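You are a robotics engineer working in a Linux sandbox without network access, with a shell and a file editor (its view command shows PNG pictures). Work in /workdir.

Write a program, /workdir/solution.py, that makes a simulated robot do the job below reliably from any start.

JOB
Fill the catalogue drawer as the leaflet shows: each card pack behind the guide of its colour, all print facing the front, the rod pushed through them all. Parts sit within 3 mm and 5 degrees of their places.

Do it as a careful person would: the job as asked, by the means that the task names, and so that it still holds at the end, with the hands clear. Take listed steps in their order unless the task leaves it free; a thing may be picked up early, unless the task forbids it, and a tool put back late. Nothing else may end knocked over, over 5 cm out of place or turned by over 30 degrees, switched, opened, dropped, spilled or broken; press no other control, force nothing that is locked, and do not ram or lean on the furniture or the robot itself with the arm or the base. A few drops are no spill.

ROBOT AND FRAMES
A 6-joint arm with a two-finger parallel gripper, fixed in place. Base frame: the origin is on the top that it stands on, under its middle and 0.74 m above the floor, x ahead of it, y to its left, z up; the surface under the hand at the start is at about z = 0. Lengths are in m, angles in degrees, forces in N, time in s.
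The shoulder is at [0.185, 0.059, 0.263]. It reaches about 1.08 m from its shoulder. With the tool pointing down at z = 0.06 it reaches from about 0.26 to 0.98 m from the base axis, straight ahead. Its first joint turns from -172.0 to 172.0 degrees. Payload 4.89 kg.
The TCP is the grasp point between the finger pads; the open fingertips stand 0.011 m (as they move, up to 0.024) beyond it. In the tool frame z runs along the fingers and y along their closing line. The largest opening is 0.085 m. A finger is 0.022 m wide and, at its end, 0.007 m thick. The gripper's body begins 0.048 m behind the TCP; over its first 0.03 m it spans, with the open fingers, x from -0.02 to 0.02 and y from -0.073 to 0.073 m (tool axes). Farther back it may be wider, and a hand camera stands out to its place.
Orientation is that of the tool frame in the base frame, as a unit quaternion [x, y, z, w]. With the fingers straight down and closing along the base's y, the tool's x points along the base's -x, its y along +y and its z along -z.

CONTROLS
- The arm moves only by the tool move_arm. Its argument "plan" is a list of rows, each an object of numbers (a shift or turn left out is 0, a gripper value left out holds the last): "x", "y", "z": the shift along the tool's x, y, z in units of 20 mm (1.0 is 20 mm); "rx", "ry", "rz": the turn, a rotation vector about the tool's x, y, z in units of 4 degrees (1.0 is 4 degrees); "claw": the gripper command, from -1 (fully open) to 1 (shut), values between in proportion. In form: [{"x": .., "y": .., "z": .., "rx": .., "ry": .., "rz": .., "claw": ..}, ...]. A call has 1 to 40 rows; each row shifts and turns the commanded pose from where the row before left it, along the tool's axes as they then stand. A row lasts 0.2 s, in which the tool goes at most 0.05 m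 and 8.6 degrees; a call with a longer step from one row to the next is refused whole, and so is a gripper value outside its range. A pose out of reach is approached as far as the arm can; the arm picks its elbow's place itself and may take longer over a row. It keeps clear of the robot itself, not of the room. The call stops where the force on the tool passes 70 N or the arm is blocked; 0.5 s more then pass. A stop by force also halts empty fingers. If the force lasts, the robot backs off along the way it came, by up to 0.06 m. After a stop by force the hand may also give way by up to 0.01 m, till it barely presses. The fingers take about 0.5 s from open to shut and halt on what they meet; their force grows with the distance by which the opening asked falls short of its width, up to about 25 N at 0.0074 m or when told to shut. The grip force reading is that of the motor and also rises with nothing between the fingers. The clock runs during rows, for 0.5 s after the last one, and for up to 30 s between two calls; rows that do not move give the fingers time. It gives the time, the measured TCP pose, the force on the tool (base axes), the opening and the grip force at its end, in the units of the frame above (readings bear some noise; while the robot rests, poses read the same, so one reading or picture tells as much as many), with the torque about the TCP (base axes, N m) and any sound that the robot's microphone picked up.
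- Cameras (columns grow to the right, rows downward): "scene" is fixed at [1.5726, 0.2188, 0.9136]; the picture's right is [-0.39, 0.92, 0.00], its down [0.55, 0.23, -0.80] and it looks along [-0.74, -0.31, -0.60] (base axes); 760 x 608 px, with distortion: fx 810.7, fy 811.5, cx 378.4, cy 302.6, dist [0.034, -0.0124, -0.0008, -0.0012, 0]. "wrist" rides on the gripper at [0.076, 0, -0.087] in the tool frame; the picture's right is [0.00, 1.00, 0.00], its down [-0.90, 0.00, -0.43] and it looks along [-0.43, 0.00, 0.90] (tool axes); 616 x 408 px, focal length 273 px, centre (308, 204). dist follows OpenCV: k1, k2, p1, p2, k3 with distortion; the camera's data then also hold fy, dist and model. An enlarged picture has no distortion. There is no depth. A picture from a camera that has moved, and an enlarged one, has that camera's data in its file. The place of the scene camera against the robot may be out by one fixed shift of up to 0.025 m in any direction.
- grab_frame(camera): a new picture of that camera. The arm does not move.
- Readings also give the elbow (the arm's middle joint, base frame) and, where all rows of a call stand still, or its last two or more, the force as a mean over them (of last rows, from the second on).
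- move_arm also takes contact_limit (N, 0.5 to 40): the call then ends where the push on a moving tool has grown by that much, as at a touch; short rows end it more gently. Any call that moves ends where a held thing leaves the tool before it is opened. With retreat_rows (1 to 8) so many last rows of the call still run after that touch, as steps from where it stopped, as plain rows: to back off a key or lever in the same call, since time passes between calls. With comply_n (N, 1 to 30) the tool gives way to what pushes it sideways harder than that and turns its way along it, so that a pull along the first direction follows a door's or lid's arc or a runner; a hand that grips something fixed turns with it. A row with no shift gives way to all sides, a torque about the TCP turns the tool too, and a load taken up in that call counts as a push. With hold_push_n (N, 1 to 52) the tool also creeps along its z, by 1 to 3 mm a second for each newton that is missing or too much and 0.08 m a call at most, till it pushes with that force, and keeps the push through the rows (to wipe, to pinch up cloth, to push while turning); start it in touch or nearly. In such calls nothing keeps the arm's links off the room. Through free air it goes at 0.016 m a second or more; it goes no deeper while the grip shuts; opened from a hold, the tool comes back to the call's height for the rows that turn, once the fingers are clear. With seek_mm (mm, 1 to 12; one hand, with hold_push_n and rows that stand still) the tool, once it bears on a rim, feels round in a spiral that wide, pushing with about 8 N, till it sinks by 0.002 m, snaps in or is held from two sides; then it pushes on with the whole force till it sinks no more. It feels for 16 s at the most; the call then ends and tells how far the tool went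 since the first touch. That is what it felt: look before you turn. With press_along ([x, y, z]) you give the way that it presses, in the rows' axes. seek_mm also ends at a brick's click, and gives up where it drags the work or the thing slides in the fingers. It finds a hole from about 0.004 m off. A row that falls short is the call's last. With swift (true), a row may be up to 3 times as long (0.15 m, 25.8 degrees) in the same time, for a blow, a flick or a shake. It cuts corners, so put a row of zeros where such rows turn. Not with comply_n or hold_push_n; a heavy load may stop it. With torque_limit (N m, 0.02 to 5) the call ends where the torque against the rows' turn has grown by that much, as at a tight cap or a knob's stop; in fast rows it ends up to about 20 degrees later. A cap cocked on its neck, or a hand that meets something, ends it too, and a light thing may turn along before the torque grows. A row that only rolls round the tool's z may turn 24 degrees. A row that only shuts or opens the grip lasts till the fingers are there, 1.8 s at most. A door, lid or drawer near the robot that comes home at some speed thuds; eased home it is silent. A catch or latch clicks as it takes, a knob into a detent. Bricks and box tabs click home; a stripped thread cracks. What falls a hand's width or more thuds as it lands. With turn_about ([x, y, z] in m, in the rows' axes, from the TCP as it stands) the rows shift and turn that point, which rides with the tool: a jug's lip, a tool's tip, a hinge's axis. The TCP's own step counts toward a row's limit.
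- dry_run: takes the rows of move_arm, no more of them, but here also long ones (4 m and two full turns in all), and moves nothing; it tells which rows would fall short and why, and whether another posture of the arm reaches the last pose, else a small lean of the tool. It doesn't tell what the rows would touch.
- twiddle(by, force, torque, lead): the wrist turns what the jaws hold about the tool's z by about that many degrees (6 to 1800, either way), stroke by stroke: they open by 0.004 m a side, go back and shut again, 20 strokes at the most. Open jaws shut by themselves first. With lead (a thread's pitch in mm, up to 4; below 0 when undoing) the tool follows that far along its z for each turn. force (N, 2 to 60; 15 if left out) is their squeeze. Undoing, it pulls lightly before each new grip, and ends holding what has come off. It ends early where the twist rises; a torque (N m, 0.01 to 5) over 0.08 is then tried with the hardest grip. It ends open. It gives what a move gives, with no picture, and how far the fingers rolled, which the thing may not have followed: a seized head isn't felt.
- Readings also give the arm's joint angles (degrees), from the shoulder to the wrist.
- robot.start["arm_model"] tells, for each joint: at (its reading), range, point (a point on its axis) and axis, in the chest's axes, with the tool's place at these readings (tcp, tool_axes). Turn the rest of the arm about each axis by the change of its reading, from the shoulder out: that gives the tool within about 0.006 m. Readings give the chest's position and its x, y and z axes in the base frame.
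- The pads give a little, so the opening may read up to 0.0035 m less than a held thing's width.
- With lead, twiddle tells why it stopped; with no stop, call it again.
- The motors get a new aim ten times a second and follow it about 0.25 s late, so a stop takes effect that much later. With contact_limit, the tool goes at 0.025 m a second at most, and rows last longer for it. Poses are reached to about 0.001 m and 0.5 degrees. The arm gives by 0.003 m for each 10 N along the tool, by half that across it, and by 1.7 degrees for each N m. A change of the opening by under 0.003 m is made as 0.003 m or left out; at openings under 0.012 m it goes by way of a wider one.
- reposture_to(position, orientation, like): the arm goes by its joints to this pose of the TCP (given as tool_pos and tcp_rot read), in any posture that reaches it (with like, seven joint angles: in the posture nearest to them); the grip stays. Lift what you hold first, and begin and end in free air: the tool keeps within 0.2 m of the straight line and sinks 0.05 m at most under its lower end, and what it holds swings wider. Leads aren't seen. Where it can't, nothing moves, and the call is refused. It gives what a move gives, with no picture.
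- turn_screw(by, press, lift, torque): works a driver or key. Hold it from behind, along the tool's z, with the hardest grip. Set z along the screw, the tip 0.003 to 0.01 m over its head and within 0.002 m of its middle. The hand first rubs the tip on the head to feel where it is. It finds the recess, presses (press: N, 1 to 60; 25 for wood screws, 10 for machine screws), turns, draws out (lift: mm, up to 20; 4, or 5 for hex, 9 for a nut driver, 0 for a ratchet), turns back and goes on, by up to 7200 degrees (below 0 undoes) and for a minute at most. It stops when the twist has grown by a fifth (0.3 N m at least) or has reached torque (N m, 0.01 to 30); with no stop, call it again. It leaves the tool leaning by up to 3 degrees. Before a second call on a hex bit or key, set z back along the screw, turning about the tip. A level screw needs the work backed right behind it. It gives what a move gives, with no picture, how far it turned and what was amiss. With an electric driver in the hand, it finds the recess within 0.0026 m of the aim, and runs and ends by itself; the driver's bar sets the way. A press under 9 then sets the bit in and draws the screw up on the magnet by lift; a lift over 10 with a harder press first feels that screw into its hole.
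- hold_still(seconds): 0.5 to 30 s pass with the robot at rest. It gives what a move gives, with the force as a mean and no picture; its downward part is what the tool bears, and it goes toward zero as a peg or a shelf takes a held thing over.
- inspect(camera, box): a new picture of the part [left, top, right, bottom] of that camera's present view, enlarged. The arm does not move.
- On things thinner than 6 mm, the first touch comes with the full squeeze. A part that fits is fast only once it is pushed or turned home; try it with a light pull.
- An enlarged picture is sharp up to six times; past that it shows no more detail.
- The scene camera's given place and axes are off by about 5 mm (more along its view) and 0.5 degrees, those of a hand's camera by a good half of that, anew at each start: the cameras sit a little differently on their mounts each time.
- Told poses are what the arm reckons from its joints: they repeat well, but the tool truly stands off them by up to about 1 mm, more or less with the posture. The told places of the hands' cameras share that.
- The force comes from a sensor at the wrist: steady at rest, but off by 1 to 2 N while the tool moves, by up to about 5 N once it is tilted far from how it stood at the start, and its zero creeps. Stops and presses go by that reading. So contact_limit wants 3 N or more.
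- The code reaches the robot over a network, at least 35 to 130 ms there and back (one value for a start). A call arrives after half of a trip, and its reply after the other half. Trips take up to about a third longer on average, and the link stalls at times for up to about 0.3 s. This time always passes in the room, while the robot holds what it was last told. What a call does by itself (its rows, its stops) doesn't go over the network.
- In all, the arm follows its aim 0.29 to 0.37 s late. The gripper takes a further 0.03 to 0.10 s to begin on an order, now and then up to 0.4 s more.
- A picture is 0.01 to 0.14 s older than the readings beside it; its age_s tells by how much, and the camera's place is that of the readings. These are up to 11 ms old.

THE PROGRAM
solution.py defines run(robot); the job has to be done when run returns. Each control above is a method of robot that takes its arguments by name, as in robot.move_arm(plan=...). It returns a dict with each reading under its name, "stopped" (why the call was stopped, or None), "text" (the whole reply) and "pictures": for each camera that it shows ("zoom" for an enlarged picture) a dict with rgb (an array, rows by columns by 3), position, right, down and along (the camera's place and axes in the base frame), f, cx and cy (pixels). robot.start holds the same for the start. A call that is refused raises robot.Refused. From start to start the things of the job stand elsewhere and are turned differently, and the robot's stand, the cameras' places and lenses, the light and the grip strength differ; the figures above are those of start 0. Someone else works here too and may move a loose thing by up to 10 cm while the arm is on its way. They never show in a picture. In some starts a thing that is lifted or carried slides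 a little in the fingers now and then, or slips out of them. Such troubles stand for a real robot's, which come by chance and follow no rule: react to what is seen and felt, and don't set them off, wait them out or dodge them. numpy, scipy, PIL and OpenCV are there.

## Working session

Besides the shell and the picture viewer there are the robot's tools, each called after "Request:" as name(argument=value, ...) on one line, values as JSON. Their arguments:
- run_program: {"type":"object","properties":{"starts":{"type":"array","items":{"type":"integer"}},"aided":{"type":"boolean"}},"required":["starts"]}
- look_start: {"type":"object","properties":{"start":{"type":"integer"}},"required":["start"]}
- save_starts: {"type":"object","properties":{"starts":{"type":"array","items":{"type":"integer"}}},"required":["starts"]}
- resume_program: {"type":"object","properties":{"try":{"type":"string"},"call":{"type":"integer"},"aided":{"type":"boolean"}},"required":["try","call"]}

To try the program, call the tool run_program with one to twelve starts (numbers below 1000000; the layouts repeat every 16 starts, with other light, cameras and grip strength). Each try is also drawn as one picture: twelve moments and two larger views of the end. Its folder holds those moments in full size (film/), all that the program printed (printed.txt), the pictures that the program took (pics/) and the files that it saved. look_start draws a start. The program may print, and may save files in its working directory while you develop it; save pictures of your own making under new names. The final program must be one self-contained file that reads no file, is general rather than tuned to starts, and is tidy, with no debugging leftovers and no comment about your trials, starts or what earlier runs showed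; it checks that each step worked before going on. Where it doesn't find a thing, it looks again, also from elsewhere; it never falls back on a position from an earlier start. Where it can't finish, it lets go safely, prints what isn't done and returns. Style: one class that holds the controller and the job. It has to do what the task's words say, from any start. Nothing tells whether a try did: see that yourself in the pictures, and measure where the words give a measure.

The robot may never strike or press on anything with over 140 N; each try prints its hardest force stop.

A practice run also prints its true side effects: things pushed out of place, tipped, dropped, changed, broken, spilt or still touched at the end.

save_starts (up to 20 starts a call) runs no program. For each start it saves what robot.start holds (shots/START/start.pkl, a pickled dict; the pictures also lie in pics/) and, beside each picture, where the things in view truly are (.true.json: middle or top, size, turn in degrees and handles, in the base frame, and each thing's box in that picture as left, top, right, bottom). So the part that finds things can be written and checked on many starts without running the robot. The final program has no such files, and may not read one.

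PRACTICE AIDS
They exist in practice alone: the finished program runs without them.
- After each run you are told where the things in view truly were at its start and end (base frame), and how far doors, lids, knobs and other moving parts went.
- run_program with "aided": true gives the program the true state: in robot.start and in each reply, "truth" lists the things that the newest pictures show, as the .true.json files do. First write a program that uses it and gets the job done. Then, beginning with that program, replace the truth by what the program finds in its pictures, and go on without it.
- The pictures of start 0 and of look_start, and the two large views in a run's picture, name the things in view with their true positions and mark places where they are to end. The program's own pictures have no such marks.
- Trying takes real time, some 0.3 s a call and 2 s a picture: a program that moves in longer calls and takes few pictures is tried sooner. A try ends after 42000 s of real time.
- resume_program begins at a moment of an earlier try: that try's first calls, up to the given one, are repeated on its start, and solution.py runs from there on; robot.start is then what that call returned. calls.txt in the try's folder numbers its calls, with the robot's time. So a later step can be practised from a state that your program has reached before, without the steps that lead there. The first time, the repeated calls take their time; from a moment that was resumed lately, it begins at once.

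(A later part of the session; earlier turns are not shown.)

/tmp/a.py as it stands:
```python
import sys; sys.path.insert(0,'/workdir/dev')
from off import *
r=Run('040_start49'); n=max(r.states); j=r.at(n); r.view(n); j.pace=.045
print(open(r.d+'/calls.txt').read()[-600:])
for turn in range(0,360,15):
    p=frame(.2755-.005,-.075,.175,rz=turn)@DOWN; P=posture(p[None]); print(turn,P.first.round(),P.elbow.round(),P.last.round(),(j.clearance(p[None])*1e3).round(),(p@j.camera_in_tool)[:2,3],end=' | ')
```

```bash
cd /workdir && cat src/a.py
```

```text
"""Fill the catalogue drawer as its leaflet shows and push the rod through.

Things are found by their colour and outline, then measured by fitting the edges of a model to
enlarged pictures. Poses are 4x4 matrices in the base frame; lengths are in m, angles in degrees.
A thing's frame has x along its length and z up. Print faces -y; the drawer's front and the
rod's knob are at +x.
"""
import itertools
from types import SimpleNamespace

import cv2
import numpy as np
from numpy.linalg import inv, norm
from scipy.ndimage import distance_transform_edt
from scipy.optimize import linear_sum_assignment
from scipy.spatial.transform import Rotation

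# ---------------------------------------------------------------------------------- geometry


def frames(steps):
    """Poses from rows of (x, y, z, rx, ry, rz): a shift and a rotation vector."""
    steps = np.asarray(steps, float)
    poses = np.tile(np.eye(4), (len(steps), 1, 1))
    poses[:, :3, :3] = Rotation.from_rotvec(np.radians(steps[:, 3:])).as_matrix()
    poses[:, :3, 3] = steps[:, :3]
    return poses


def frame(x=0, y=0, z=0, rx=0, ry=0, rz=0):
    return frames([(x, y, z, rx, ry, rz)])[0]


def between(first, second):
    """The (x, y, z, rx, ry, rz) that leads from one pose to another, in the first one's axes."""
    step = inv(first) @ second
    return np.r_[step[:3, 3], np.degrees(Rotation.from_matrix(step[:3, :3]).as_rotvec())]


def apply(pose, points):
    return np.asarray(points, float) @ pose[:3, :3].T + pose[:3, 3]


def apply_all(poses, points):
    return np.asarray(points, float) @ poses[:, :3, :3].transpose(0, 2, 1) + poses[:, None, :3, 3]


def raised(pose, height):
    return frame(z=height) @ pose


def heading(pose):
    return np.degrees(np.arctan2(pose[1, 0], pose[0, 0]))


def level(pose):
    """The pose of a thing that stands on the table, without the errors in height and tilt."""
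    return frame(*pose[:2, 3], rz=heading(pose))


def unrolled(pose):
    """The pose of a round thing, rolled about its length so that y is level."""
    return frame(*pose[:3, 3], rz=heading(pose)) @ frame(ry=-np.degrees(np.arcsin(pose[2, 0])))


def unit(vectors):
    return vectors / np.maximum(norm(vectors, axis=-1, keepdims=True), 1e-12)


def boxes_mm(*extents):
    """Boxes as (lower corner, upper corner), from (x0, x1, y0, y1, z0, z1) in mm."""
    return np.sort(np.array(extents, float).reshape(-1, 3, 2)).transpose(0, 2, 1) / 1000


def corners(box):
    return np.array(list(itertools.product(*box.T)))


def box_distance(points, boxes):
    """Signed distance from each point to the nearest box."""
    out = np.maximum(boxes[:, 0] - points[..., None, :], points[..., None, :] - boxes[:, 1])
    return (norm(np.maximum(out, 0), axis=-1) + np.minimum(out.max(-1), 0)).min(-1)


def behind(points, eye, boxes):
    """Which points the boxes hide from the eye."""
    ray = (eye - points)[:, None]
    ray = np.where(abs(ray) < 1e-9, 1e-9, ray)
    first = (boxes[:, 0] + 2e-5 - points[:, None]) / ray
    second = (boxes[:, 1] - 2e-5 - points[:, None]) / ray
    enter, leave = np.minimum(first, second).max(2), np.maximum(first, second).min(2)
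    return ((leave > enter) & (leave > 1e-4) & (enter < 1)).any(1)


# ------------------------------------------------------------------------------------ shapes


def solid(boxes, spacing):
    """A union of boxes, with short pieces of its creases as (x, y, z, radius) at both ends."""
    starts, axes = [], []
    for (low, high), axis, i, j in itertools.product(boxes, range(3), (0, 1), (0, 1)):
        count = max(1, round((high - low)[axis] / spacing))
        for share in (np.arange(count) + 0.5) / count:
            starts.append(low + (high - low) * np.roll([share, i, j], axis))
            axes.append(axis)
    starts, axes, eye = np.array(starts), np.array(axes), np.eye(3)
    filled = sum(box_distance(starts + 5e-5 * (i * eye[axes - 1] + j * eye[axes - 2]), boxes) < 0
                 for i in (-1, 1) for j in (-1, 1))
    crease = filled % 2 == 1
    starts = np.c_[starts, np.zeros(len(starts))][crease]
    return SimpleNamespace(boxes=boxes, starts=starts, ends=starts + 1e-3 * np.eye(4)[axes[crease]],
                           bounds=np.array([boxes[:, 0].min(0), boxes[:, 1].max(0)]))


def turned(boxes, sections, rims):
    """A round shape, from sections (x0, r0, x1, r1, pieces) and rims (x, r) in mm."""
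    starts, ends = [], []
    for (x, radius), angle in itertools.product(rims, range(0, 360, 20)):
        starts.append(frame(rx=angle) @ [x, radius, 0, 0] / 1000)
        ends.append(frame(rx=angle) @ [x, radius, 1, 0] / 1000)
    for (x0, r0, x1, r1, count), side in itertools.product(sections, (-1, 1)):
        first, last = np.array([[x0, 0, 0, side * r0], [x1, 0, 0, side * r1]]) / 1000
        for share in (np.arange(count) + 0.5) / count:
            starts.append(first + share * (last - first))
            ends.append(starts[-1] + 1e-3 * unit(last - first))
    return SimpleNamespace(boxes=boxes, starts=np.array(starts), ends=np.array(ends),
                           bounds=np.array([boxes[:, 0].min(0), boxes[:, 1].max(0)]))


def patch(length, width, place, gap=0.009):
    """Points on a flat rectangle and on a ring round it, to be matched with a colour."""
    along = np.linspace(-1, 1, 7) * max(0.45 * length, length / 2 - gap)
    across = np.linspace(-1, 1, 3 + int(width / 0.1)) * max(0.35 * width, width / 2 - gap)
    ring = [(x, side * (width / 2 + gap), 0) for x in along for side in (-1, 1)]
    ring += [(side * (length / 2 + gap), y, 0) for y in across for side in (-1, 1)]
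    return SimpleNamespace(inside=apply(place, [(x, y, 0) for x in along for y in across]),
                           ring=apply(place, ring), middle=place[:3, 3],
                           cell=np.clip(width / 5, 0.004, 0.025))


# The leaflet's steps fill the drawer from its back to its front in this order.
ORDER = ("orange", "white", "blue", "yellow", "pink", "green")
TAB = dict(orange=0.0425, white=0.0, blue=-0.0425, yellow=0.0425, pink=0.0, green=-0.0425)
PITCH = 0.033
GROOVES = -0.0765 + PITCH * np.arange(6)
FLOOR, RIM, FRONT_TOP, FRONT_FACE, HOLE_HEIGHT = 0.0065, 0.0523, 0.088, 0.1102, 0.0185
ROD_REST, ROD_PLAY = 0.0173, 0.003
PACK_HEIGHT, BOARD_HEIGHT, TAB_HEIGHT = 0.075, 0.076, 0.096
ROD_TIP, ROD_COLLAR, ROD_KNOB, KNOB_WIDTH = -0.126, 0.1002, 0.124, 0.016
ROD_READY, ROD_HOME = -0.015, ROD_COLLAR - ROD_TIP
ROD_IN_CRADLE = np.array([frame(x=-0.02, z=0.0225), frame(x=0.02, z=0.0225, rz=180)])
SLOTS = [frame(x, y, 0.005) for x in (-0.08, 0.08) for y in (-0.03, 0, 0.03)]
# The drawer swings about its back; by this much at most, so that it stays near its place.
PIVOT, MOST_TURN = frame(x=-0.12), 17
PAGE = frame(z=0.135, rx=60)

SEATS = {"rod": frame(x=FRONT_FACE - ROD_COLLAR, z=ROD_REST)}
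SEATS.update({f"{c} pack": frame(x - PITCH / 2, 0, FLOOR, rz=90) for c, x in zip(ORDER, GROOVES)})
SEATS.update({f"{c} guide": frame(x, 0, FLOOR, rz=90) for c, x in zip(ORDER, GROOVES)})


def drawer_boxes():
    breaks = np.r_[-108, (1000 * GROOVES[:, None] + [-2.1, 2.1]).ravel(), 94.4].reshape(-1, 2)
    ribs = [(x0, x1, 64 * side, 68 * side, 6, 52.3) for x0, x1 in breaks for side in (-1, 1)]
    return boxes_mm((-118, -108, -73, 73, 0, 52.3), (94.4, 110.2, -77, 77, 0, 88),
                    (-108, 94.4, -68, 68, 0, 6), (-108, 94.4, 68, 73, 0, 52.3),
                    (-108, 94.4, -73, -68, 0, 52.3), (110.2, 118, -20, 20, 40, 48), *ribs)


SHAPES = {
    "drawer": solid(drawer_boxes(), 0.005),
    "stand": solid(boxes_mm((-156, 156, -45, 45, 0, 22)), 0.005),
    "cradle": solid(boxes_mm((-85, 85, -18, 18, 0, 8),
                             *[(64 * i, 76 * i, 3 * j, 12 * j, 8, 26)
                               for i in (-1, 1) for j in (-1, 1)]), 0.004),
    "rod": turned(boxes_mm((-118, 118, -1.7, 1.7, -1.7, 1.7), (100, 110, -3.5, 3.5, -3.5, 3.5),
                           (109, 126, -5.5, 5.5, -5.5, 5.5)),
                  [(-126, 0.4, -118.5, 2.5, 6), (-118, 2.5, 99, 2.5, 55), (101, 5, 107, 5, 3),
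                   (111, 8, 123, 8, 5)], [(100, 5), (109.7, 8), (125.7, 7)]),
}
SHAPES.update({f"{c} pack": solid(boxes_mm((-62.5, 62.5, -12, 12, 0, 75)), 0.003) for c in ORDER})
SHAPES.update({f"{c} guide": solid(boxes_mm((-67, 67, -1.5, 1.5, 0, 76),
                                            (1e3 * x - 21, 1e3 * x + 21, -1.5, 1.5, 76, 96)), 0.003)
               for c, x in TAB.items()})
LEAFLET_BOXES = boxes_mm((-210, 210, -152, 152, -100, 0))
# The table's frame lies under the leaflet, which stands with its back to the wall.
WALL_BOXES = boxes_mm((-1500, 1500, 100, 900, -100, 1500))
TABLE_EDGE, OVERHANG = -0.71, 0.025
SHAPES["table"] = solid(boxes_mm((-900, 900, 1000 * TABLE_EDGE, 900, -30, 0)), 0.01)
PACKS, GUIDES = [f"{c} pack" for c in ORDER], [f"{c} guide" for c in ORDER]
PARTS = [name for step in zip(PACKS, GUIDES) for name in step]
THICKNESS = {"rod": 0.005, **dict.fromkeys(PACKS, 0.024), **dict.fromkeys(GUIDES, 0.003)}
CARRY_HEIGHT = 0.12
ABOUT = frame(rz=180)

# How far a pose may be off, as (x, y, z, rx, ry, rz) in the thing's own axes.
ON_TABLE = np.array([0.005, 0.005, 0.0003, 0.1, 0.1, 3])
IN_SLOT = np.array([0.002, 0.0015, 0.0005, 1, 0.3, 0.7])
IN_FINGERS = np.array([0.003, 0.0005, 0.003, 0.5, 3, 0.5])
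IN_SEAT = np.array([0.001, 0.0015, 0.002, 1, 1, 1])
IN_HOLE = np.array([0.004, 0.001, 0.0005, 0, 0.3, 0.7])
FALLEN = np.array([0.005, 0.005, 0.007, 6, 3, 3])
ALONG_WALL = np.array([0, 0.008, 0, 0, 0, 1.5])
# The drawer's grooves repeat, so a fit may catch one groove off: it is begun at several places.
DRAWER_SHIFTS = np.array([frame(x=-k * PITCH / 2) for k in (0, 1, 2, -1)])
GOOD_MATCH = 0.6
FAINT = 0.13

PATCHES = {
    "drawer": patch(0.228, 0.148, frame(x=-0.004, z=RIM), 0.014),
    "stand": patch(0.312, 0.09, frame(z=0.022), 0.012),
    "cradle": patch(0.17, 0.036, frame(z=0.008)),
    "leaflet": patch(0.42, 0.3, PAGE, 0.012),
    "pack": patch(0.125, 0.024, frame(z=PACK_HEIGHT)),
}


def half_turns(name, pose):
    """The four poses in which a part's body fills the same room."""
    middle = frame(*SHAPES[name].boxes[0].mean(0))
    return pose @ middle @ frames(np.c_[np.zeros((4, 3)), 180 * np.eye(4, 3, -1)]) @ inv(middle)


def hems(name):
    """Points a little inside and a little outside the outlines of a part."""
    if name == "rod":
        axis = frames([(x, 0, 0, 20000 * x, 0, 0) for x in np.linspace(ROD_TIP, ROD_KNOB, 50)])
        return axis[:, :3, 3], axis[:, :3, 3] + 0.016 * axis[:, :3, 1]
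    shape = SHAPES[name]
    low, high = shape.bounds + [[-0.013], [0.013]]
    points = np.random.default_rng(0).uniform(low, high, (330, 3))
    points[:, 1] = 0.8 * shape.bounds[1, 1] * np.sign(points[:, 1])
    distance = box_distance(points, shape.boxes * [1, 100, 1])
    return points[(-0.016 < distance) & (distance < -0.003)], points[abs(distance - 0.0085) < 0.004]


# Colours, with the table taken as grey of brightness 1: hue, hue tolerance, least and most
# saturation, and the brightnesses that are too dark and bright enough.
COLOURS = {
    "orange pack": (27, 12, 0.35, 1.1, 1.3, 1.6), "orange guide": (17, 8, 0.62, 1.1, 0.35, 0.45),
    "white pack": (0, 360, -1, 0.14, 1.15, 1.9), "white guide": (0, 360, -1, 0.16, 1.1, 1.4),
    "blue pack": (216, 20, 0.19, 1.1, 0.8, 1), "blue guide": (220, 20, 0.45, 1.1, 0.35, 0.45),
    "yellow pack": (53, 11, 0.3, 1.1, 1, 1.2), "yellow guide": (47, 9, 0.6, 1.1, 0.45, 0.55),
    "pink pack": (335, 29, 0.1, 1.1, 1.2, 1.6), "pink guide": (340, 18, 0.42, 1.1, 0.45, 0.55),
    "green pack": (128, 35, 0.15, 1.1, 0.8, 1), "green guide": (138, 30, 0.33, 1.1, 0.25, 0.35),
    "drawer": (0, 360, 0.2, 1.1, 0.18, 0.22), "stand": (0, 360, 0.25, 1.1, 0.18, 0.22),
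    "cradle": (36, 16, 0.25, 1.1, 0.45, 0.55), "leaflet": (0, 360, -1, 0.11, 1.25, 2),
    "rod": (48, 9, 0.26, 0.7, 0.6, 0.8),
}

# ------------------------------------------------------------------------------------- robot

FINGERTIP, FINGER_ROOM = 0.0238, 0.009
SURVEY_HEIGHT = 0.33
SURVEY_STOPS = ((-0.27, -0.1, 200), (0.22, -0.1, 260), (0.22, 0.14, 100), (-0.2, 0.1, 110))
DOWN = frame(rx=180)
SHOULDER = np.array([0.06, 0, 0.263])
UPPER_ARM, FOREARM, WRIST_SIDE, WRIST_AHEAD, WRIST_TO_TCP = 0.425, 0.392, 0.1333, 0.0997, 0.242
ROBOT_BOXES = boxes_mm((-150, 155, -215, 150, 55, 100), (-130, 140, -110, 110, 0, 200),
                       (-120, -60, -198, -138, 100, 900))
# Spheres (x, y, z, radius) round the gripper's body, its camera and the last link.
HAND_SPHERES = np.array([(0, 0, -80, 35), (0, 42, -62, 22), (0, -42, -62, 22), (-35, 0, -72, 26),
                         (78, 0, -98, 24), (0, 0, -125, 45), (0, 0, -180, 45),
                         (0, 0, -242, 52)]) / 1000
# Spheres along a finger, as (distance from its tip, radius).
FINGER_SPHERES = np.array([(3.6, 3.6), (14.8, 7), (31.8, 7), (51.8, 13), (70, 16)]) / 1000


def fingertip(opening):
    """How far the fingertips stand beyond the TCP; they swing on links."""
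    return np.sqrt(0.05715 ** 2 - (opening / 2 - 0.0062) ** 2) - 0.0331


def hand_boxes(opening):
    """What the gripper hides from a camera, in the tool frame."""
    half, tip = 500 * opening, 1000 * fingertip(opening)
    fingers = [box for side in (-1, 1) for box in (
        (-12.5, 12.5, side * (half + 0.1), side * (half + 16), tip - 50, tip + 1),
        (-21, 21, side * min(half - 2, 22), side * (half + 50), -75, tip - 40))]
    return boxes_mm((-40, 30, -42, 42, -300, -68), (-55, -20, -25, 25, -110, -48), *fingers)


def pinch(x, z, tilt=0, turn=0):
    """The tool's pose, in a thing's frame, with the fingertips on both its faces at (x, z)."""
    return frame(x, 0, z, ry=tilt) @ frame(rz=turn) @ DOWN @ frame(z=-FINGERTIP)


def spare_grasps(name):
    """Ways to hold a fallen pack or guide, by its faces or by its long edges, each with a cost."""
    shape, options = SHAPES[name], []
    (_, face, height), half = shape.boxes[0, 1], np.ptp(shape.bounds, axis=0) / 2
    for x, turn in itertools.product(np.linspace(-0.056, 0.056, 17), (0, 180)):
        for side, tilt in itertools.product(range(4), (-30, -15, 0, 15, 30)):
            edge = frame(z=half[2], ry=90 * side) @ frame(z=half[0 if side % 2 else 2])
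            if box_distance(apply(edge, [(x - 0.01, 0, -0.005), (x + 0.01, 0, -0.005)]),
                            shape.boxes).max() < 0:
                options.append((0.5 + 4 * abs(x), edge @ pinch(x, -0.013, tilt, turn)))
        if box_distance(np.array([x, 0, height + 0.016]), shape.boxes) > 0.014:
            depths = (0.018, 0.01) if name in PACKS else (0.007, 0.0036, 0.0028, 0.002)
            for side, depth, tilt in itertools.product((-90, 90), depths, (0, -20, 20)):
                grasp = frame(z=height / 2, rx=side) @ pinch(x, face - depth, tilt, turn)
                options.append((4 * abs(x) + 0.1 * depths.index(depth) + abs(tilt) / 50,
                                grasp @ frame(z=FINGERTIP - fingertip(height))))
    return options


def drawn_back(pose, distance):
< truncated lines 308-525 >
...a, b in zip(poses, poses[1:])])
                apart = line - self.tool
                off = norm(apart[:, :3, 3], axis=1) + norm(apart, axis=(1, 2)) / 20
                self.aim = line[off.argmin()] if off.min() < 0.0025 else self.tool
                return False
            # The commanded pose isn't told: let its estimate drift toward the readings.
            if norm(self.force) < 5:
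                self.aim = self.aim @ frame(*0.1 * miss)
        return True

    def move(self, goal, pace=0.045, **options):
        return self.follow(sweep(self.aim, goal, pace), **options)

    def feel(self, legs, limit=4):
        """Go through (pose, pace) legs, ending at a touch; tell whether nothing was touched."""
        starts = [self.aim] + [pose for pose, _ in legs]
        path = np.concatenate([sweep(a, b, pace) for a, (b, pace) in zip(starts, legs)])
        return self.follow(path, contact_limit=limit)

    def grip(self, opening):
        self.read(self.robot.move_arm(plan=[{"claw": float(np.clip(1 - opening / 0.0425, -1, 1))}]))

    def obstacles(self, ignore=()):
        found = [(np.eye(4), ROBOT_BOXES)]
        if self.leaflet is not None:
            found += [(self.leaflet @ PAGE, LEAFLET_BOXES), (self.table, WALL_BOXES)]
            found += [(self.table, SHAPES["table"].boxes)] * ("table" not in ignore)
        return found + [(pose, SHAPES[name].boxes[:6]) for name, pose in self.poses.items()
                        if name != self.held and name not in ignore]

    def room(self, points, ignore=()):
        """Distance from each point to the nearest known thing."""
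        return np.min([box_distance(apply(inv(pose), points), boxes)
                       for pose, boxes in self.obstacles(ignore)], axis=0)

    def clearance(self, poses, ignore=(), opening=None, bare=False):
        """For each tool pose, the room left round the wrist, the hand and what it holds."""
        opening = self.opening if opening is None else opening
        fingers = [(x, side * (opening / 2 + r), fingertip(opening) - back, r)
                   for side in (-1, 1) for x in (-0.007, 0.007) for back, r in FINGER_SPHERES]
        spheres = np.r_[HAND_SPHERES, fingers]
        if self.held and not bare:
            outline = SHAPES[self.held].starts
            outline = outline[::len(outline) // 45]
            spheres = np.r_[spheres, np.c_[apply(self.in_hand, outline[:, :3]), abs(outline[:, 3])]]
        centres = np.concatenate([apply_all(poses, spheres[:, :3]), posture(poses).spheres], axis=1)
        return (self.room(centres, ignore) - np.r_[spheres[:, 3], [0.05] * 5]).min(1)

    def route(self, goal):
        """A short path to the goal that keeps clear of what is known."""
        def through(detours):
            stops = [self.aim] + [frame(*shift) @ line[int(share * (len(line) - 1))]
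                                  for share, shift in zip((0.15, 0.5, 0.85), detours)] + [goal]
            return list(zip(stops, stops[1:]))

        def rate(legs):
            poses = np.concatenate([sweep(a, b, 0.015) for a, b in legs])
            gaps, excess = self.clearance(poses), overreach(poses[len(poses) // 10:])
            length = norm(np.diff(poses[:, :3, 3], axis=0), axis=1).sum()
            cost = length + excess + 0.3 * (np.maximum(1 - gaps / 0.02, 0) ** 3).sum()
            return (cost + 1, -1) if excess else (cost, gaps.min())

        line = sweep(self.aim, goal, 0.01)
        best, detours = [(self.aim, goal)], np.zeros((3, 3))
        cost, gap = rate(best)
        wanted = min(0.018, self.clearance(np.array([self.aim, goal])).min() - 0.002)
        for trial in range(400):
            if gap >= wanted and trial % 80 == 0:
                break
            shake = self.random.normal(size=(3, 3)) + self.random.normal(size=3)
            other = detours + shake * self.random.choice([0.008, 0.02, 0.05])
            other[:, 2] = abs(other[:, 2])
            rating = rate(through(other))
            if rating[0] < cost:
                (cost, gap), best, detours = rating, through(other), other
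        if gap < min(wanted, 0.001):
            raise RuntimeError("there is no clear way for the arm")
        pace = self.pace * (0.78 if self.held else 1)
        return np.concatenate([sweep(a, b, pace) for a, b in best])

    def travel(self, goal, exactly=True):
        """Go to the goal; once the arm has met something unforeseen, it goes slowly for good."""
        arrived = self.follow(self.route(goal))
        if self.stopped:
            self.pace = 0.01
            raise RuntimeError("the arm was stopped on its way")
        if exactly and not arrived:
            raise RuntimeError("the arm fell short of its goal")

    def rise(self, height, pace=0.02):
        """Go straight up till the TCP is at that height, drawing in where the reach ends."""
        goal = raised(self.aim, max(height - self.aim[2, 3], 0))
        return self.move(self.within_reach(goal), pace)

    @staticmethod
    def within_reach(pose):
        """The pose, shifted over the table as far as the first joint and the elbow need."""
        x, y, _ = 0.004 * unit((pose[:3, 3] - SHOULDER) * [1, 1, 0])
        for _ in range(100):
            joints = posture(pose[None])
            if not 18 < joints.elbow[0] < 157:
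                pose = frame(*np.sign(joints.elbow - 90) * [x, y]) @ pose
            elif joints.first[0] < -105.5:
                pose = frame(-y, x) @ pose
            else:
                break
        return pose

    # --------------------------------------------------------------------------- perception

    def as_view(self, camera, picture):
        told = np.eye(4)
        axes = np.array([picture["right"], picture["down"], picture["along"]]).T
        told[:3, :3] = Rotation.from_matrix(axes).as_matrix()
        told[:3, 3] = picture["position"]
        rgb = cv2.GaussianBlur(np.asarray(picture["rgb"], np.float32), (0, 0), 0.7)
        return SimpleNamespace(camera=camera, told=told, focal=picture["f"], rgb=rgb,
                               centre=np.array([picture["cx"], picture["cy"]]) - 0.5,
                               size=np.array(rgb.shape[1::-1]), image=16 * np.sqrt(rgb + 10),
                               tool=self.tool, hand=hand_boxes(self.opening))

    def eye(self, view):
        return view.told @ self.mounts[view.camera]

    def wide_view(self):
        return self.as_view("wrist", self.robot.grab_frame(camera="wrist")["pictures"]["wrist"])

    def close_view(self, camera, points, margin=0.015):
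        """An enlarged picture that takes in the points."""
        lens = self.lenses[camera]
        told = lens.told if camera == "scene" else self.tool @ self.camera_in_tool
        local = apply(inv(told @ self.mounts[camera]), points)
        pixels = np.clip(project(lens, local), 0, lens.size)
        extent = np.ptp(pixels, axis=0) + 2 * margin * lens.focal / abs(local[:, 2].mean())
        half = lens.size / 2 * np.clip((extent / lens.size).max(), 1 / 6, 0.98)
        middle = np.clip((pixels.min(0) + pixels.max(0)) / 2, half, lens.size - half)
        box = [int(round(v)) for v in (*middle - half, *middle + half)]
        return self.as_view(camera, self.robot.inspect(camera=camera, box=box)["pictures"]["zoom"])

    def outline(self, name):
        return apply(self.poses[name], corners(SHAPES[name].bounds))

    def with_riders(self, name, pose):
        """The poses of a thing and, if it is the drawer, of the parts that sit in it."""
        riders = self.seated if name == "drawer" else ()
        return {name: pose, **{part: pose @ SEATS[part] for part in riders}}

    def hidden(self, view, points, poses):
        """Which points the robot or the known things cover, with some things at other poses."""
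        eye, middle = self.eye(view)[:3, 3], points.sum(0) / max(len(points), 1)
        covers = [(view.tool, view.hand), (np.eye(4), ROBOT_BOXES)]
        covers += [(pose, SHAPES[name].boxes) for name, pose in {**self.poses, **poses}.items()
                   if name in poses or norm(pose[:2, 3] - middle[:2]) < 0.35]
        return np.any([behind(apply(inv(at), points), apply(inv(at), eye), boxes)
                       for at, boxes in covers], axis=0)

    def visible_edges(self, view, name, pose):
        """Both ends of the pieces of a thing's edges that the view shows, in the thing's frame."""
        shape, to_camera = SHAPES[name], inv(self.eye(view)) @ pose
        aside = unit(np.cross([1, 0, 0], inv(to_camera)[:3, 3]))
        starts, ends = (p[:, :3] + p[:, 3:] * aside for p in (shape.starts, shape.ends))
        local = apply(to_camera, starts)
        slant = norm(np.cross(unit(local), unit(apply(to_camera, ends) - local)), axis=1)
        shown = in_picture(view, project(view, local), 4) & (slant > 0.35)
        if name in GUIDES:
            # On a thin board, inner edges are easily taken for its outline: leave them out.
            shown &= box_distance(apply(inv(to_camera), 1.002 * local), shape.boxes) > 0
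        shown[shown] = ~self.hidden(view, apply(pose, starts[shown]), self.with_riders(name, pose))
        return starts[shown], ends[shown]

    def scan(self, views, edges, pose, span):
        return [scan_edges(view, inv(self.eye(view)) @ pose, starts, ends, span)
                for view, (starts, ends) in zip(views, edges) if len(starts)]

    def hunt(self, scans, free, total):
        """Of many random changes, in units of free, the one that brings most edges near edges."""
        changes = self.random.normal(size=(3000, 12)) * np.linspace(0, 2, 3000)[:, None] ** 0.5
        gaps = [distance_transform_edt(scan.clarity < 0.6, sampling=(1e4, 0.5)) for scan in scans]
        typical = np.mean([norm(scan.slopes * free, axis=1).mean() / scan.scale for scan in scans])
        for tolerance in np.geomspace(0.0008 + 0.25 * typical, 0.0005, 7):
            score = -0.003 * ((total + changes) ** 2).sum(1)
            for scan, gap, share in zip(scans, gaps, importance(scans, free)):
                merit = np.exp(-0.5 * (gap / scan.scale / tolerance) ** 2)
                merit -= 0.5 * merit.mean(1, keepdims=True)
                step = np.rint(2 * (changes @ (scan.slopes * free).T - scan.steps[0])).astype(int)
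                score += merit[scan.pieces, np.clip(step, 0, len(scan.steps) - 1)] @ share
            best = changes[np.argsort(-score)[:50]]
            leaps = np.where(self.random.random((1500, 12)) < 0.1, 2, 0.7 * tolerance / typical)
            changes = np.repeat(best, 30, axis=0) + self.random.normal(size=(1500, 12)) * leaps
        return best[0]

    def measure(self, views, name, guess, spread, play=np.zeros(6), hunts=3):
        """Fit a thing's edges to the views; give its pose and the share of its edges that show.

        spread tells how far each of the pose's six numbers may be off. With play, which tells
        the same of the camera on its mount, that is fitted too.
        """
        free, total = np.r_[spread, play], np.zeros(12)
        free[3] *= name != "rod"
        camera, pose, match = views[0].camera, guess, 0.0
        for span in [None] * hunts + [0.0015] + [0.001] * 4:
            if span != 0.001:
                edges = [self.visible_edges(view, name, pose) for view in views]
            scans = self.scan(views, edges, pose, span or 0.01 + 3.5 * free[[0, 1, 2, 6]].max())
            if not scans:
                return guess, 0.0
            if span is None:
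                step = self.hunt(scans, free, total)
            else:
                step, match = settle(scans, free, total)
            total += step
            pose = pose @ frame(*(free * step)[:6])
            self.mounts[camera] = self.mounts[camera] @ frame(*(free * step)[6:])
        return pose, match

    def table_covered(self, view):
        """For each pixel, whether known things stand in front of the table (0 to 1)."""
        pixels = (np.moveaxis(np.mgrid[:60, :80][::-1], 0, -1) + 0.5) / [80, 60] * view.size
        eye, slants = self.eye(view), (pixels.reshape(-1, 2) - view.centre) / view.focal
        rays = slants @ eye[:3, :2].T + eye[:3, 2]
        points = eye[:3, 3] - rays * eye[2, 3] / np.minimum(rays[:, 2:], -0.2)
        return cv2.resize(self.hidden(view, points, {}).reshape(60, 80).astype(float), view.size)

    def colour_maps(self, views, name, shaded=False):
        """White in the shade is as grey as the table: it counts only where that can't show."""
        return [colour_map(view, self.grey[view.camera], name,
                           0.8 * self.table_covered(view) if shaded else 0) for view in views]

    def colours_at(self, views, maps, points):
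        """The colour maps' values at the points: one layer for each view, NaN where unseen."""
        layers = []
        for view, values in zip(views, maps):
            pixels = project(view, apply(inv(self.eye(view)), points))
            column, row = np.moveaxis(np.clip(pixels + 0.5, 0, view.size - 1).astype(int), -1, 0)
            layers.append(np.where(in_picture(view, pixels, 0), values[row, column], np.nan))
        return np.array(layers)

    def coloured(self, views, maps, points):
        layers = self.colours_at(views, maps, points)
        return np.nansum(layers, axis=0) / (np.isfinite(layers).sum(0) + 0.05)

    def search(self, views, name, face, middle, extent, keep_out=()):
        """Where on the table a face of the thing's colour is, with other colours round it."""
        def rate(places):
            poses = frames(places) @ frame(*-face.middle[:2])
            ring = np.fmin.reduce(self.colours_at(views, maps, apply_all(poses, face.ring)))
            inside = self.coloured(views, maps, apply_all(poses, face.inside))
            outward = (poses[:, :2, 1] * unit(places[:, :2] - self.middle)).sum(1)
            turned_away = (name == "leaflet") & ((outward < 0.7) | ((places[:, 5] + 15) % 90 > 30))
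            return inside.mean(1) - np.nan_to_num(ring, nan=0.5).mean(1) - turned_away

        maps = self.colour_maps(views, name)
        axes = [np.arange(c - e, c + e, face.cell) for c, e in zip(middle, extent)]
        cells = np.array(list(itertools.product(*axes, face.middle[2:])))
        merit = self.coloured(views, maps, cells)
        for pose, boxes in keep_out:
            merit[box_distance(apply(inv(pose), cells), boxes) < 0.005] = 0
        cells = cells[np.argsort(-merit)[:np.clip((merit > 0.45).sum(), 1, 1500)]]
        places = np.array([(x, y, 0, 0, 0, yaw) for x, y, _ in cells for yaw in range(0, 360, 10)])
        scores = np.concatenate([rate(part) for part in np.array_split(places, 12)])
        for size in np.outer([1, 0.6, 0.3], [face.cell, face.cell, 0, 0, 0, 5]):
            places = np.repeat(places[np.argsort(-scores)[:20]], 40, axis=0)
            places += self.random.normal(size=places.shape) * size
            scores = rate(places)
        return frame(*places[scores.argmax()]) @ frame(*-face.middle[:2]), scores.max()
```

```bash
cd /workdir && sed -n 305,528p src/a.py
```

```text
def drawn_back(pose, distance):
    """The tool's pose that far off a grip: as steeply up as the fingers' pads can slide."""
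    way = pose[2, :3] * [1, 0, 1] - [0, 0, 0.1]
    return pose @ frame(*distance * unit(way))


def by_edges(grasp):
    return abs(grasp[2, 1]) > 0.7


def width_at(name, grasp):
    """How wide a thing is where the fingers hold it."""
    if by_edges(grasp):
        return SHAPES[name].boxes[0, 1, 2]
    on_knob = name == "rod" and apply(grasp, (0, 0, FINGERTIP))[0] > ROD_COLLAR
    return KNOB_WIDTH if on_knob else THICKNESS[name]


def posture(poses):
    """Four of the joints' angles, and spheres round the forearm and wrist, for tool poses."""
    along, across = poses[:, :3, 2], poses[:, :3, 0]
    wrist = poses[:, :3, 3] - WRIST_TO_TCP * along - SHOULDER
    camera = apply_all(poses, HAND_SPHERES[4:5, :3])[:, 0] - SHOULDER
    radius = np.maximum(norm(wrist[:, :2], axis=1), WRIST_SIDE)
    first = np.arctan2(wrist[:, 1], wrist[:, 0]) - np.arcsin(WRIST_SIDE / radius)
    side = np.c_[-np.sin(first), np.cos(first), 0 * first]
    back = unit(np.cross(side, along))
    forearm_end = wrist + WRIST_AHEAD * back - WRIST_SIDE * side
    cosine = ((forearm_end ** 2).sum(1) - UPPER_ARM ** 2 - FOREARM ** 2) / (2 * UPPER_ARM * FOREARM)
    last = np.arctan2((np.cross(back, across) * along).sum(1), (back * across).sum(1))
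    bend = np.arccos(np.clip(cosine, -1, 1))
    forearm = (np.tan(bend / 2)[:, None] * np.cross(forearm_end, side) - forearm_end) / 2
    spheres = np.stack([forearm / 2, forearm / 4, -0.01 * side, 0.06 * side, WRIST_SIDE * side], 1)
    return SimpleNamespace(first=np.degrees(first), elbow=np.degrees(bend), last=np.degrees(last),
                           camera_gap=norm(np.cross(camera, side), axis=1),
                           sideways=np.degrees(np.arcsin(0.999 * (along * side).sum(1))),
                           spheres=SHOULDER + forearm_end[:, None] + spheres)


def overreach(poses):
    """By how many degrees in all the poses pass the joints' limits."""
    joints = posture(np.array(poses))
    return np.maximum([-105.7 - joints.first, 17 - joints.elbow, joints.elbow - 157.5,
                       abs(joints.sideways) - 58, abs(joints.last) - 171,
                       25 - 200 * joints.camera_gap], 0).sum()


def reachable(*poses):
    return overreach(poses) == 0


def sweep(start, goal, pace=0.045):
    """Poses along a straight line, turning the way that keeps the last joint in its range."""
    joints = posture(np.array([start, goal]))
    spin = np.diff(joints.first - joints.last)[0]
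    rest = between(frame(rz=spin) @ start, goal)[3:]
    shift = goal[:3, 3] - start[:3, 3]
    turn_pace = min(8.0, 400 * pace)
    count = int(np.ceil(max(norm(shift) / pace, (abs(spin) + norm(rest)) / turn_pace, 0.5)))
    share = np.arange(1, count + 1)[:, None] / count
    poses = frames(share * [0, 0, 0, 0, 0, spin]) @ start @ frames(share * np.r_[0, 0, 0, rest])
    poses[:, :3, 3] = start[:3, 3] + share * shift
    return poses


# ---------------------------------------------------------------------------------- pictures


def project(view, points):
    """Pixels of points that are given in the camera's axes."""
    return points[..., :2] / np.maximum(points[..., 2:], 1e-3) * view.focal + view.centre


def in_picture(view, pixels, margin):
    return ((pixels > margin) & (pixels < view.size - 1 - margin)).all(-1)


def sample(image, pixels):
    return cv2.remap(image, pixels.astype(np.float32), None, cv2.INTER_LINEAR,
                     borderMode=cv2.BORDER_REPLICATE)


def scan_edges(view, to_camera, starts, ends, span):
    """Look for edges on a line across each piece of a model's edge, span to either side.

    Gives the steps along that line in pixels, the clarity (0 to 1) and exact place of the edge at
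    each step, and how many pixels the piece moves with each number of its pose and the camera's.
    """
    local = apply(to_camera, starts)
    pixels = project(view, local)
    tangents = unit(project(view, apply(to_camera, ends)) - pixels)
    normals = tangents @ [[0, 1], [-1, 0]]
    scale = view.focal / np.maximum(local[:, 2], 0.02)
    count = np.ceil(2 * max(span * scale.mean(), 2)) + 2
    steps = 0.5 * np.arange(-count, count + 1)
    line = pixels[:, None] + steps[:, None] * normals[:, None]
    profile = sum(sample(view.image, line + d * tangents[:, None]) for d in (-1.5, 0, 1.5)) / 3
    contrast = norm(profile[:, 2:] - profile[:, :-2], axis=2)
    before, peak, after = contrast[:, :-2], contrast[:, 1:-1], contrast[:, 2:]
    fine = np.clip(0.25 * (before - after) / np.minimum(before - 2 * peak + after, -1e-6), -1, 1)
    plane = np.c_[normals, -(normals * (pixels - view.centre)).sum(1) / view.focal]
    own = plane @ to_camera[:3, :3]
    slopes = np.c_[own, np.radians(np.cross(starts, own)),
                   -plane, np.radians(np.cross(plane, local))] * scale[:, None]
    clarity = ((peak >= after) & (peak > before)) * np.clip(peak / 6 - 0.5, 0, 1)
    return SimpleNamespace(steps=steps[2:-2], places=steps[2:-2] + fine, scale=scale.mean(),
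                           clarity=clarity, slopes=slopes, pieces=np.arange(len(starts)))


def importance(scans, free):
    """Each piece's share in fixing the pose: a short end may count as much as a long side."""
    slopes = [scan.slopes * free / scan.scale / 0.001 for scan in scans]
    every = np.concatenate(slopes)
    doubt = inv(every.T @ every / len(every) + 0.3 * np.eye(12))
    shares = [(part @ doubt * part).sum(1) + 0.5 for part in slopes]
    return [part / sum(map(np.sum, shares)) for part in shares]


def settle(scans, free, total):
    """A robust least-squares step onto the nearest edges, and the share that lie on one."""
    normal, pull, match = np.eye(12), -total, 0.0
    for scan, share in zip(scans, importance(scans, free)):
        best = scan.pieces, (scan.clarity / (1 + (2 * scan.places / scan.steps[0]) ** 2)).argmax(1)
        offsets, clarity = scan.places[best], scan.clarity[best]
        noise = np.hypot(0.4, 0.00015 * scan.scale)
        match += share @ (clarity * np.exp(-0.5 * (offsets / (noise + 0.0005 * scan.scale)) ** 2))
        weights = clarity / (1 + (offsets / noise / 2) ** 2) ** 2 * min(1, 40 / len(offsets))
        slopes = scan.slopes * free / noise
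        normal = normal + slopes.T @ (weights[:, None] * slopes)
        pull = pull + slopes.T @ (weights * offsets / noise)
    return np.linalg.solve(normal, pull), match


def balanced(rgb, grey):
    """The picture in units of the grey, with overexposed white kept white."""
    colours, glare = rgb / grey, np.clip((rgb - 225) / 20, 0, 1)
    return colours + glare * (1.05 * colours.max(2, keepdims=True) - colours)


def colour_map(view, grey, name, shade):
    """How well each pixel has a thing's colour (0 to 1); NaN on the robot's dark parts.

    A pixel that is only too dark gets the value of shade.
    """
    hue, saturation, value = cv2.split(cv2.cvtColor(balanced(view.rgb, grey), cv2.COLOR_RGB2HSV))
    middle, tolerance, least, most, dark, bright = COLOURS[name]
    margin = np.minimum.reduce([(tolerance - abs((hue - middle + 180) % 360 - 180)) / 6,
                                (saturation - least) / 0.08, (most - saturation) / 0.08,
                                np.maximum((value - dark) / (bright - dark), shade) - 0.5])
    if name == "leaflet":
        margin = cv2.morphologyEx(margin, cv2.MORPH_CLOSE, np.ones((25, 25)))
    if name == "rod":
        margin = cv2.dilate(margin, np.ones((7, 7)))
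    return np.where((value < 0.55) & (saturation < 0.25), np.nan, np.clip(margin + 0.5, 0, 1))


class DrawerJob:
    """The arm's controller, what it knows of the table, and the steps of the job."""

    def __init__(self, robot):
        self.robot = robot
        self.random = np.random.default_rng(0)
        self.held = None
        self.grasp = None
        self.in_hand = None
        self.taken_from = None
        self.pace = 0.045
        self.read(robot.start)
        self.aim = self.tool
        self.mounts = {"wrist": np.eye(4), "scene": np.eye(4)}
        self.lenses = {name: self.as_view(name, robot.start["pictures"][name])
                       for name in self.mounts}
        self.camera_in_tool = inv(self.tool) @ self.lenses["wrist"].told
        scene = self.lenses["scene"].told
        self.middle = scene[:2, 3] + scene[:2, 2] * (0.05 - scene[2, 3]) / scene[2, 2]
        self.grey = {}
        self.poses = {}
        self.leaflet = None
        self.table = None
        self.seated = []
        self.frontward = None
        self.drawer_turned = 0
        self.last_seen = {}
        self.threaded = 0.0

    # ------------------------------------------------------------------------------- motion

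    def read(self, reply):
        self.tool = np.eye(4)
        self.tool[:3, :3] = Rotation.from_quat(reply["tcp_rot"]).as_matrix()
        self.tool[:3, 3] = reply["tool_pos"]
        self.opening = reply["gripper_width"]
        self.force = np.array(reply["wrist_force"])
        self.stopped = reply.get("stopped")
        if self.held:
            self.poses[self.held] = self.tool @ self.in_hand
            width = width_at(self.held, inv(self.in_hand))
            if self.opening < max(0.4 * width, width - 0.007):
                name, self.held = self.held, None
                self.lose(name, "slipped out of the fingers")

    def lose(self, name, how="isn't where it was"):
        """Forget where a thing is, so that it is searched for, and break off the step."""
        if name in self.poses:
            self.last_seen[name] = self.poses.pop(name)
        raise RuntimeError(f"the {name} {how}")

    def follow(self, path, **options):
        """Run through the poses; tell whether the arm got to the end without a stop."""
        for begin in range(0, len(path), 39):
            poses = np.array([self.aim, *path[begin:begin + 39]])
            rows = [between(a, b) / [0.02, 0.02, 0.02, 4, 4, 4] for a, b in zip(poses, poses[1:])]
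            plan = [dict(zip(("x", "y", "z", "rx", "ry", "rz"), map(float, row))) for row in rows]
            reply = self.robot.move_arm(plan=plan + [{"x": 0.0}], **options)
            self.read(reply)
            self.aim = poses[-1]
            miss = between(self.aim, self.tool)
            if self.stopped or norm(miss[:3]) > 0.008 or norm(miss[3:]) > 3:
                line = np.concatenate([sweep(a, b, 0.0005) for a, b in zip(poses, poses[1:])])
                apart = line - self.tool
                off = norm(apart[:, :3, 3], axis=1) + norm(apart, axis=(1, 2)) / 20
                self.aim = line[off.argmin()] if off.min() < 0.0025 else self.tool
```

```bash
cd /workdir && cat src/b.py
```

```text
    def search_fallen(self, views, name, middle, extent, cell):
        """The poses, at any tilt, in which a part best fills the room that shows its colour."""
        def rate(poses):
            within, around = (
                tuple(np.clip((apply_all(poses, points - centre) - low) / cell + 0.5, 0,
                              counts - 1).astype(int).T) for points in probes)
            return filled[within].mean(0) - least[around].mean(0)

        low = np.r_[np.subtract(middle, extent), -cell]
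        counts = (np.r_[2 * np.array(extent), 0.15] / cell).astype(int)
        cells = low + cell * np.moveaxis(np.indices(counts), 0, -1)
        layers = self.colours_at(views, self.colour_maps(views, name, "white" in name), cells)
        least = np.nan_to_num(np.fmin.reduce(layers), nan=0.5)
        likely = np.nansum(layers, axis=0) > 1.3
        likely[likely] = self.room(cells[likely], [name]) > -0.001
        if "white" in name:
            likely &= box_distance(apply(inv(self.leaflet @ PAGE), cells), LEAFLET_BOXES) > 0.015
        if not likely.any():
            return []
        for view, layer in zip(views, layers):
            layer[likely] = np.where(self.hidden(view, cells[likely], {}), np.nan, layer[likely])
        filled = likely * (np.nansum(layers, axis=0) / (np.isfinite(layers).sum(0) + 0.2)) ** 2
        filled[:, :, -1] = 0
        probes, centre = hems(name), SHAPES[name].boxes[0].mean(0)
        seeds = self.random.choice(cells.reshape(-1, 3), 12000, p=unit(filled.ravel() + 1e-6) ** 2)
        poses = frames(np.c_[seeds, Rotation.random(12000, self.random).as_rotvec(degrees=True)])
        # Half of the first guesses point along the line to another coloured place.
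        poses[::2, :3, 0] = unit(seeds[1::2] - seeds[::2] + 1e-3 * poses[::2, :3, 0])
        poses[:, :3, 1] = unit(np.cross(poses[:, :3, 2], poses[:, :3, 0]))
        poses[:, :3, 2] = np.cross(poses[:, :3, 0], poses[:, :3, 1])
        poses = poses[np.argsort(-rate(poses))[:150]]
        for size in np.geomspace(1, 0.1, 20):
            steps = self.random.normal(size=(150, 20, 6)) * size * np.repeat([0.01, 14], 3)
            steps[:, 0] = 0
            tried = poses[:, None] @ frames(steps.reshape(-1, 6)).reshape(150, 20, 4, 4)
            scores = rate(tried.reshape(-1, 4, 4)).reshape(150, 20)
            poses = tried[np.arange(150), scores.argmax(1)]
        scores, found = scores.max(1), []
        while scores.max() > 0.15 and len(found) < 5:
            best = poses[scores.argmax()]
            found.append(best @ frame(*-centre))
            apart = abs(inv(best) @ poses) - np.eye(4)
            scores[(norm(apart, axis=(1, 2)) < 0.3) & (norm(apart[:, :, 3], axis=1) < 0.012)] = 0
        return found

    def ink(self, view, name, pose):
        """How dark the print is on the side of a pack or guide that faces -y; NaN if unseen."""
        if name in PACKS:
            across, heights = np.arange(-0.04, 0.04, 5e-4), np.arange(0.03, 0.068, 5e-4)
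        else:
            across = TAB[name.split()[0]] + np.arange(-0.016, 0.016, 3e-4)
            heights = np.arange(0.081, 0.092, 3e-4)
        depth = SHAPES[name].bounds[0, 1]
        points = apply(pose, [(x, depth, z) for z in heights for x in across])
        pixels = project(view, apply(inv(self.eye(view)), points))
        shown = in_picture(view, pixels, 1) & ~self.hidden(view, points, {name: pose})
        if shown.mean() < 0.7 or unit(points[0] - self.eye(view)[:3, 3]) @ pose[:3, 1] < 0.22:
            return np.nan
        face = sample(view.rgb.max(2), pixels.reshape(len(heights), -1, 2))
        paper = cv2.morphologyEx(face, cv2.MORPH_CLOSE, np.ones((1, 13)))
        return np.percentile((1 - face / paper).ravel()[shown], 95)

    # ------------------------------------------------------------------------------- finding

    def look_at(self, points, offset, turns=range(0, 360, 15)):
        """Picture the points with the wrist camera, from about that offset to their middle."""
        def cost(pose):
            camera = pose @ self.camera_in_tool
            shown = in_picture(lens, project(lens, apply(inv(camera), probes)), 10)
            shown &= ~behind(apply(inv(pose), probes), mount, hand_boxes(self.opening))
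            return 4 * norm(camera[:3, 3] - eye) - shown.mean() + 0.004 * len(sweep(self.aim, pose))

        eye, lens, mount = points.mean(0) + offset, self.lenses["wrist"], self.camera_in_tool[:3, 3]
        probes = np.r_[points, (points + points.mean(0)) / 2]
        for x, y in np.outer([0, 0.06, 0.12, 0.2], unit(self.middle - eye[:2])):
            poses = [self.within_reach(frame(*eye + [x, y, z], rz=turn) @ DOWN @ frame(*-mount))
                     for turn in turns for z in (0, 0.06, 0.15)]
            poses = [pose for pose, gap in zip(poses, self.clearance(np.array(poses)))
                     if gap > 0.02 and reachable(pose)]
            if poses:
                self.travel(min(poses, key=cost), exactly=False)
                return self.close_view("wrist", points, 0.025)
        raise RuntimeError("there is no place to look from")

    def survey(self):
        """Wide views of the whole work area, taken from slightly other places each time."""
        self.rise(SURVEY_HEIGHT, 0.045)
        if not self.held:
            self.grip(0.085)
        views = []
        for x, y, turn in SURVEY_STOPS:
            place = self.middle + [x, y] + self.random.uniform(-0.02, 0.02, 2)
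            pose = frame(*place, SURVEY_HEIGHT, rz=turn) @ DOWN
            self.travel(self.within_reach(pose), exactly=False)
            views.append(self.wide_view())
        return views + [self.close_view("scene", np.array([[*self.middle, 0.05]]), 1)]

    def learn_grey(self, views):
        """Take the table's colour as the camera's grey."""
        table = np.r_[self.middle, 0] + self.random.uniform(-1, 1, (3000, 3)) * [0.4, 0.2, 0]
        colours = []
        for view in views:
            pixels = project(view, apply(inv(self.eye(view)), table))
            colours.extend(sample(view.rgb, pixels[in_picture(view, pixels, 0)][None])[0])
        colours = np.array(colours)
        lit = colours[colours.sum(1) > 0.6 * np.median(colours.sum(1))]
        self.grey[views[0].camera] = np.median(lit, axis=0)

    def spot(self, views, names):
        """Place things roughly by their colours in wide views; forget those that don't show."""
        for name in names:
            others = [(self.poses[key], SHAPES[key].bounds[None] * [1, 1, 4])
                      for key in self.poses if key != name]
            if self.leaflet is not None and name != "leaflet":
                others += [(self.leaflet @ PAGE, LEAFLET_BOXES), (self.table, WALL_BOXES)]
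            pose, score = self.search(views, name, PATCHES[name.split()[-1]], self.middle,
                                      (0.6, 0.45), others)
            if name == "leaflet":
                if score < 0.3:
                    raise RuntimeError("the leaflet isn't to be seen")
                self.leaflet = pose
                self.table = frame(*pose[:2, 3], rz=90 * round(heading(pose) / 90))
            elif score > 0.4:
                self.poses[name] = pose
            else:
                self.poses.pop(name, None)

    def calibrate(self, views, guesses, spread, play):
        """Find how a camera sits on its mount, by the drawer's edges."""
        camera, results = views[0].camera, []
        for guess in guesses:
            self.mounts[camera] = np.eye(4)
            fit = self.measure(views, "drawer", guess, spread, [play] * 3 + [0.4] * 3)
            results.append((*fit, self.mounts[camera]))
        self.poses["drawer"], match, self.mounts[camera] = max(results, key=lambda fit: fit[1])
        if match < GOOD_MATCH:
            raise RuntimeError(f"the {camera} camera doesn't show the drawer clearly")

    def get_bearings(self):
        """Find the things on the table and calibrate both cameras."""
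        overview = self.survey()
        self.learn_grey(overview[:-1])
        self.learn_grey(overview[-1:])
        self.spot(overview[:-1], ["drawer"])
        if "drawer" not in self.poses:
            raise RuntimeError("the drawer isn't to be seen")
        guess = self.poses["drawer"]
        views = [self.look_at(self.outline("drawer"), (x, y, 0.26), range(turn - 20, turn + 21, 10))
                 for x, y, turn in ((0.09, 0.09, 90), (-0.11, 0.09, 175), (-0.11, -0.08, 185),
                                    (0.06, -0.09, 255))]
        guesses = [*guess @ DRAWER_SHIFTS, *guess @ frame(x=-0.008, rz=180) @ DRAWER_SHIFTS]
        self.calibrate(views, guesses, ON_TABLE, 0.003)
        view = self.close_view("scene", self.outline("drawer"), 0.05)
        self.calibrate([view], 3 * [self.poses["drawer"]], np.zeros(6), 0.016)
        self.frontward = self.poses["drawer"][:3, 0]
        self.spot(overview, ["leaflet", "stand", "cradle", *PACKS])

    def look_from_sides(self, pose, bounds, height, slant=0.45):
        """Views of a box from above both of its long sides, the nearer one first."""
        aside = slant * height * pose[:3, 1] * np.sign(pose[:3, 1] @ (self.aim - pose)[:3, 3])
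        return [self.look_at(apply(pose, corners(bounds)), offset + [0, 0, height])
                for offset in (aside, -aside)]

    def facing(self, views, name, pose):
        """The pose or its half turn, whichever has the print toward -y."""
        front, back = (np.fmax.reduce([self.ink(view, name, side) for view in views])
                       for side in (pose, pose @ ABOUT))
        if np.isnan(front) and np.isnan(back):
            raise RuntimeError(f"neither face of the {name} is to be seen")
        front, back = np.nan_to_num([front, back], nan=FAINT)
        return pose if front > back else pose @ ABOUT

    def refit(self, views, name, spread, *guesses, least=GOOD_MATCH, trust=1.04):
        """Measure a thing from each guess, and keep the best pose if it is a good fit.

        The fit that stays close by the first guess counts trust times as much as the others.
        """
        nearby, match = self.measure(views, name, guesses[0], spread, hunts=0)
        fits = [(nearby, trust * match)]
        fits += [self.measure(views, name, guess, spread) for guess in guesses]
        if max(match for _, match in fits) < 0.75:
            fits += [self.measure(views, name, guess, 2 * spread) for guess in guesses]
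        pose, match = max(fits, key=lambda fit: fit[1])
        if match > least:
            self.poses.update(self.with_riders(name, pose))
        return match > least

    def confirm(self, views, name, spread, *guesses, **options):
        """Like refit, but a fit that has jumped sideways, as onto a neighbour, doesn't count."""
        return (self.refit(views, name, spread, *guesses, **options)
                and abs(between(guesses[0], self.poses[name])[1]) < 0.006)

    def find(self, name):
        """The pose of the drawer, stand or cradle; if it is lost, the table is searched again."""
        if name not in self.poses:
            riders = {"drawer": self.seated, "stand": set(GUIDES) - set(self.seated)}.get(name, ())
            self.poses = {key: pose for key, pose in self.poses.items() if key not in riders}
            self.spot(self.survey(), [name])
        if name not in self.poses:
            raise RuntimeError(f"the {name} isn't to be seen")
        return self.poses[name]

    def locate_drawer(self):
        guess = level(self.find("drawer"))
        if guess[:3, 0] @ self.frontward < 0:
            guess = guess @ frame(x=-0.008) @ ABOUT
        self.poses.update(self.with_riders("drawer", guess))
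        views = self.look_from_sides(guess, SHAPES["drawer"].bounds, 0.26)
        if not self.refit(views, "drawer", 1.5 * ON_TABLE, *guess @ DRAWER_SHIFTS):
            self.lose("drawer")
        return views

    def locate_pack(self, name):
        views = self.look_from_sides(self.poses[name], SHAPES[name].bounds, 0.23)
        if not self.refit(views, name, ON_TABLE, level(self.poses[name])):
            self.lose(name)
        self.poses[name] = self.facing(views, name, self.poses[name])

    def sort_guides(self, views):
        """Tell by colour which slot of the stand each waiting guide is in; give those found.

        The white one may look grey in the shade, so only its edges can tell that it is missing.
        """
        names = [name for name in GUIDES if name not in self.seated]
        slots = level(self.poses["stand"]) @ np.array(SLOTS)
        band = [(x, 0, z) for x in np.linspace(-0.06, 0.06, 13) for z in (0.06, 0.066, 0.072)]
        scores = np.array([self.coloured(views, self.colour_maps(views, name),
                                         apply_all(slots, band)).mean(1) for name in names])
        for row, slot in zip(*linear_sum_assignment(-scores)):
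            self.poses[names[row]] = slots[slot]
            if scores[row, slot] < 0.1 and "white" not in names[row]:
                del self.poses[names[row]]
        return [name for name in names if name in self.poses]

    def locate_guides(self):
        filled = SHAPES["stand"].bounds + [[0, 0, 0], [0, 0, 0.08]]
        views = self.look_from_sides(self.find("stand"), filled, 0.28)
        self.sort_guides(views)
        if not self.refit(views, "stand", 1.5 * ON_TABLE, level(self.poses["stand"])):
            self.lose("stand")
        for name in self.sort_guides(views):
            if not self.confirm(views, name, IN_SLOT, self.poses[name], self.poses[name] @ ABOUT):
                del self.poses[name]

    def locate_guide(self, name):
        """A guide with its tab in the middle shows only by its label which way it faces."""
        pose = self.poses[name]
        if TAB[name.split()[0]] == 0:
            tab = SHAPES[name].boxes[1]
            views = self.look_from_sides(pose, tab, 0.17, 0.7)
            views.append(self.close_view("scene", apply(pose, corners(tab))))
            if not self.confirm(views, name, IN_SLOT, pose):
                self.lose(name)
            self.poses[name] = self.facing(views, name, self.poses[name])

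    def locate_rod(self):
        """Measure the rod, wherever it is; tell whether it lay in its cradle."""
        if "rod" in self.poses:
            self.last_seen["rod"] = self.poses.pop("rod")
        cradle = level(self.find("cradle"))
        views = self.look_from_sides(cradle, boxes_mm((-150, 150, -20, 20, 0, 30))[0], 0.22)
        if not self.refit(views, "cradle", ON_TABLE, cradle):
            self.lose("cradle")
        in_cradle = self.refit(views, "rod", IN_SLOT, *level(self.poses["cradle"]) @ ROD_IN_CRADLE,
                               least=0.68)
        if not in_cradle:
            self.locate_fallen("rod")
        return in_cradle
```

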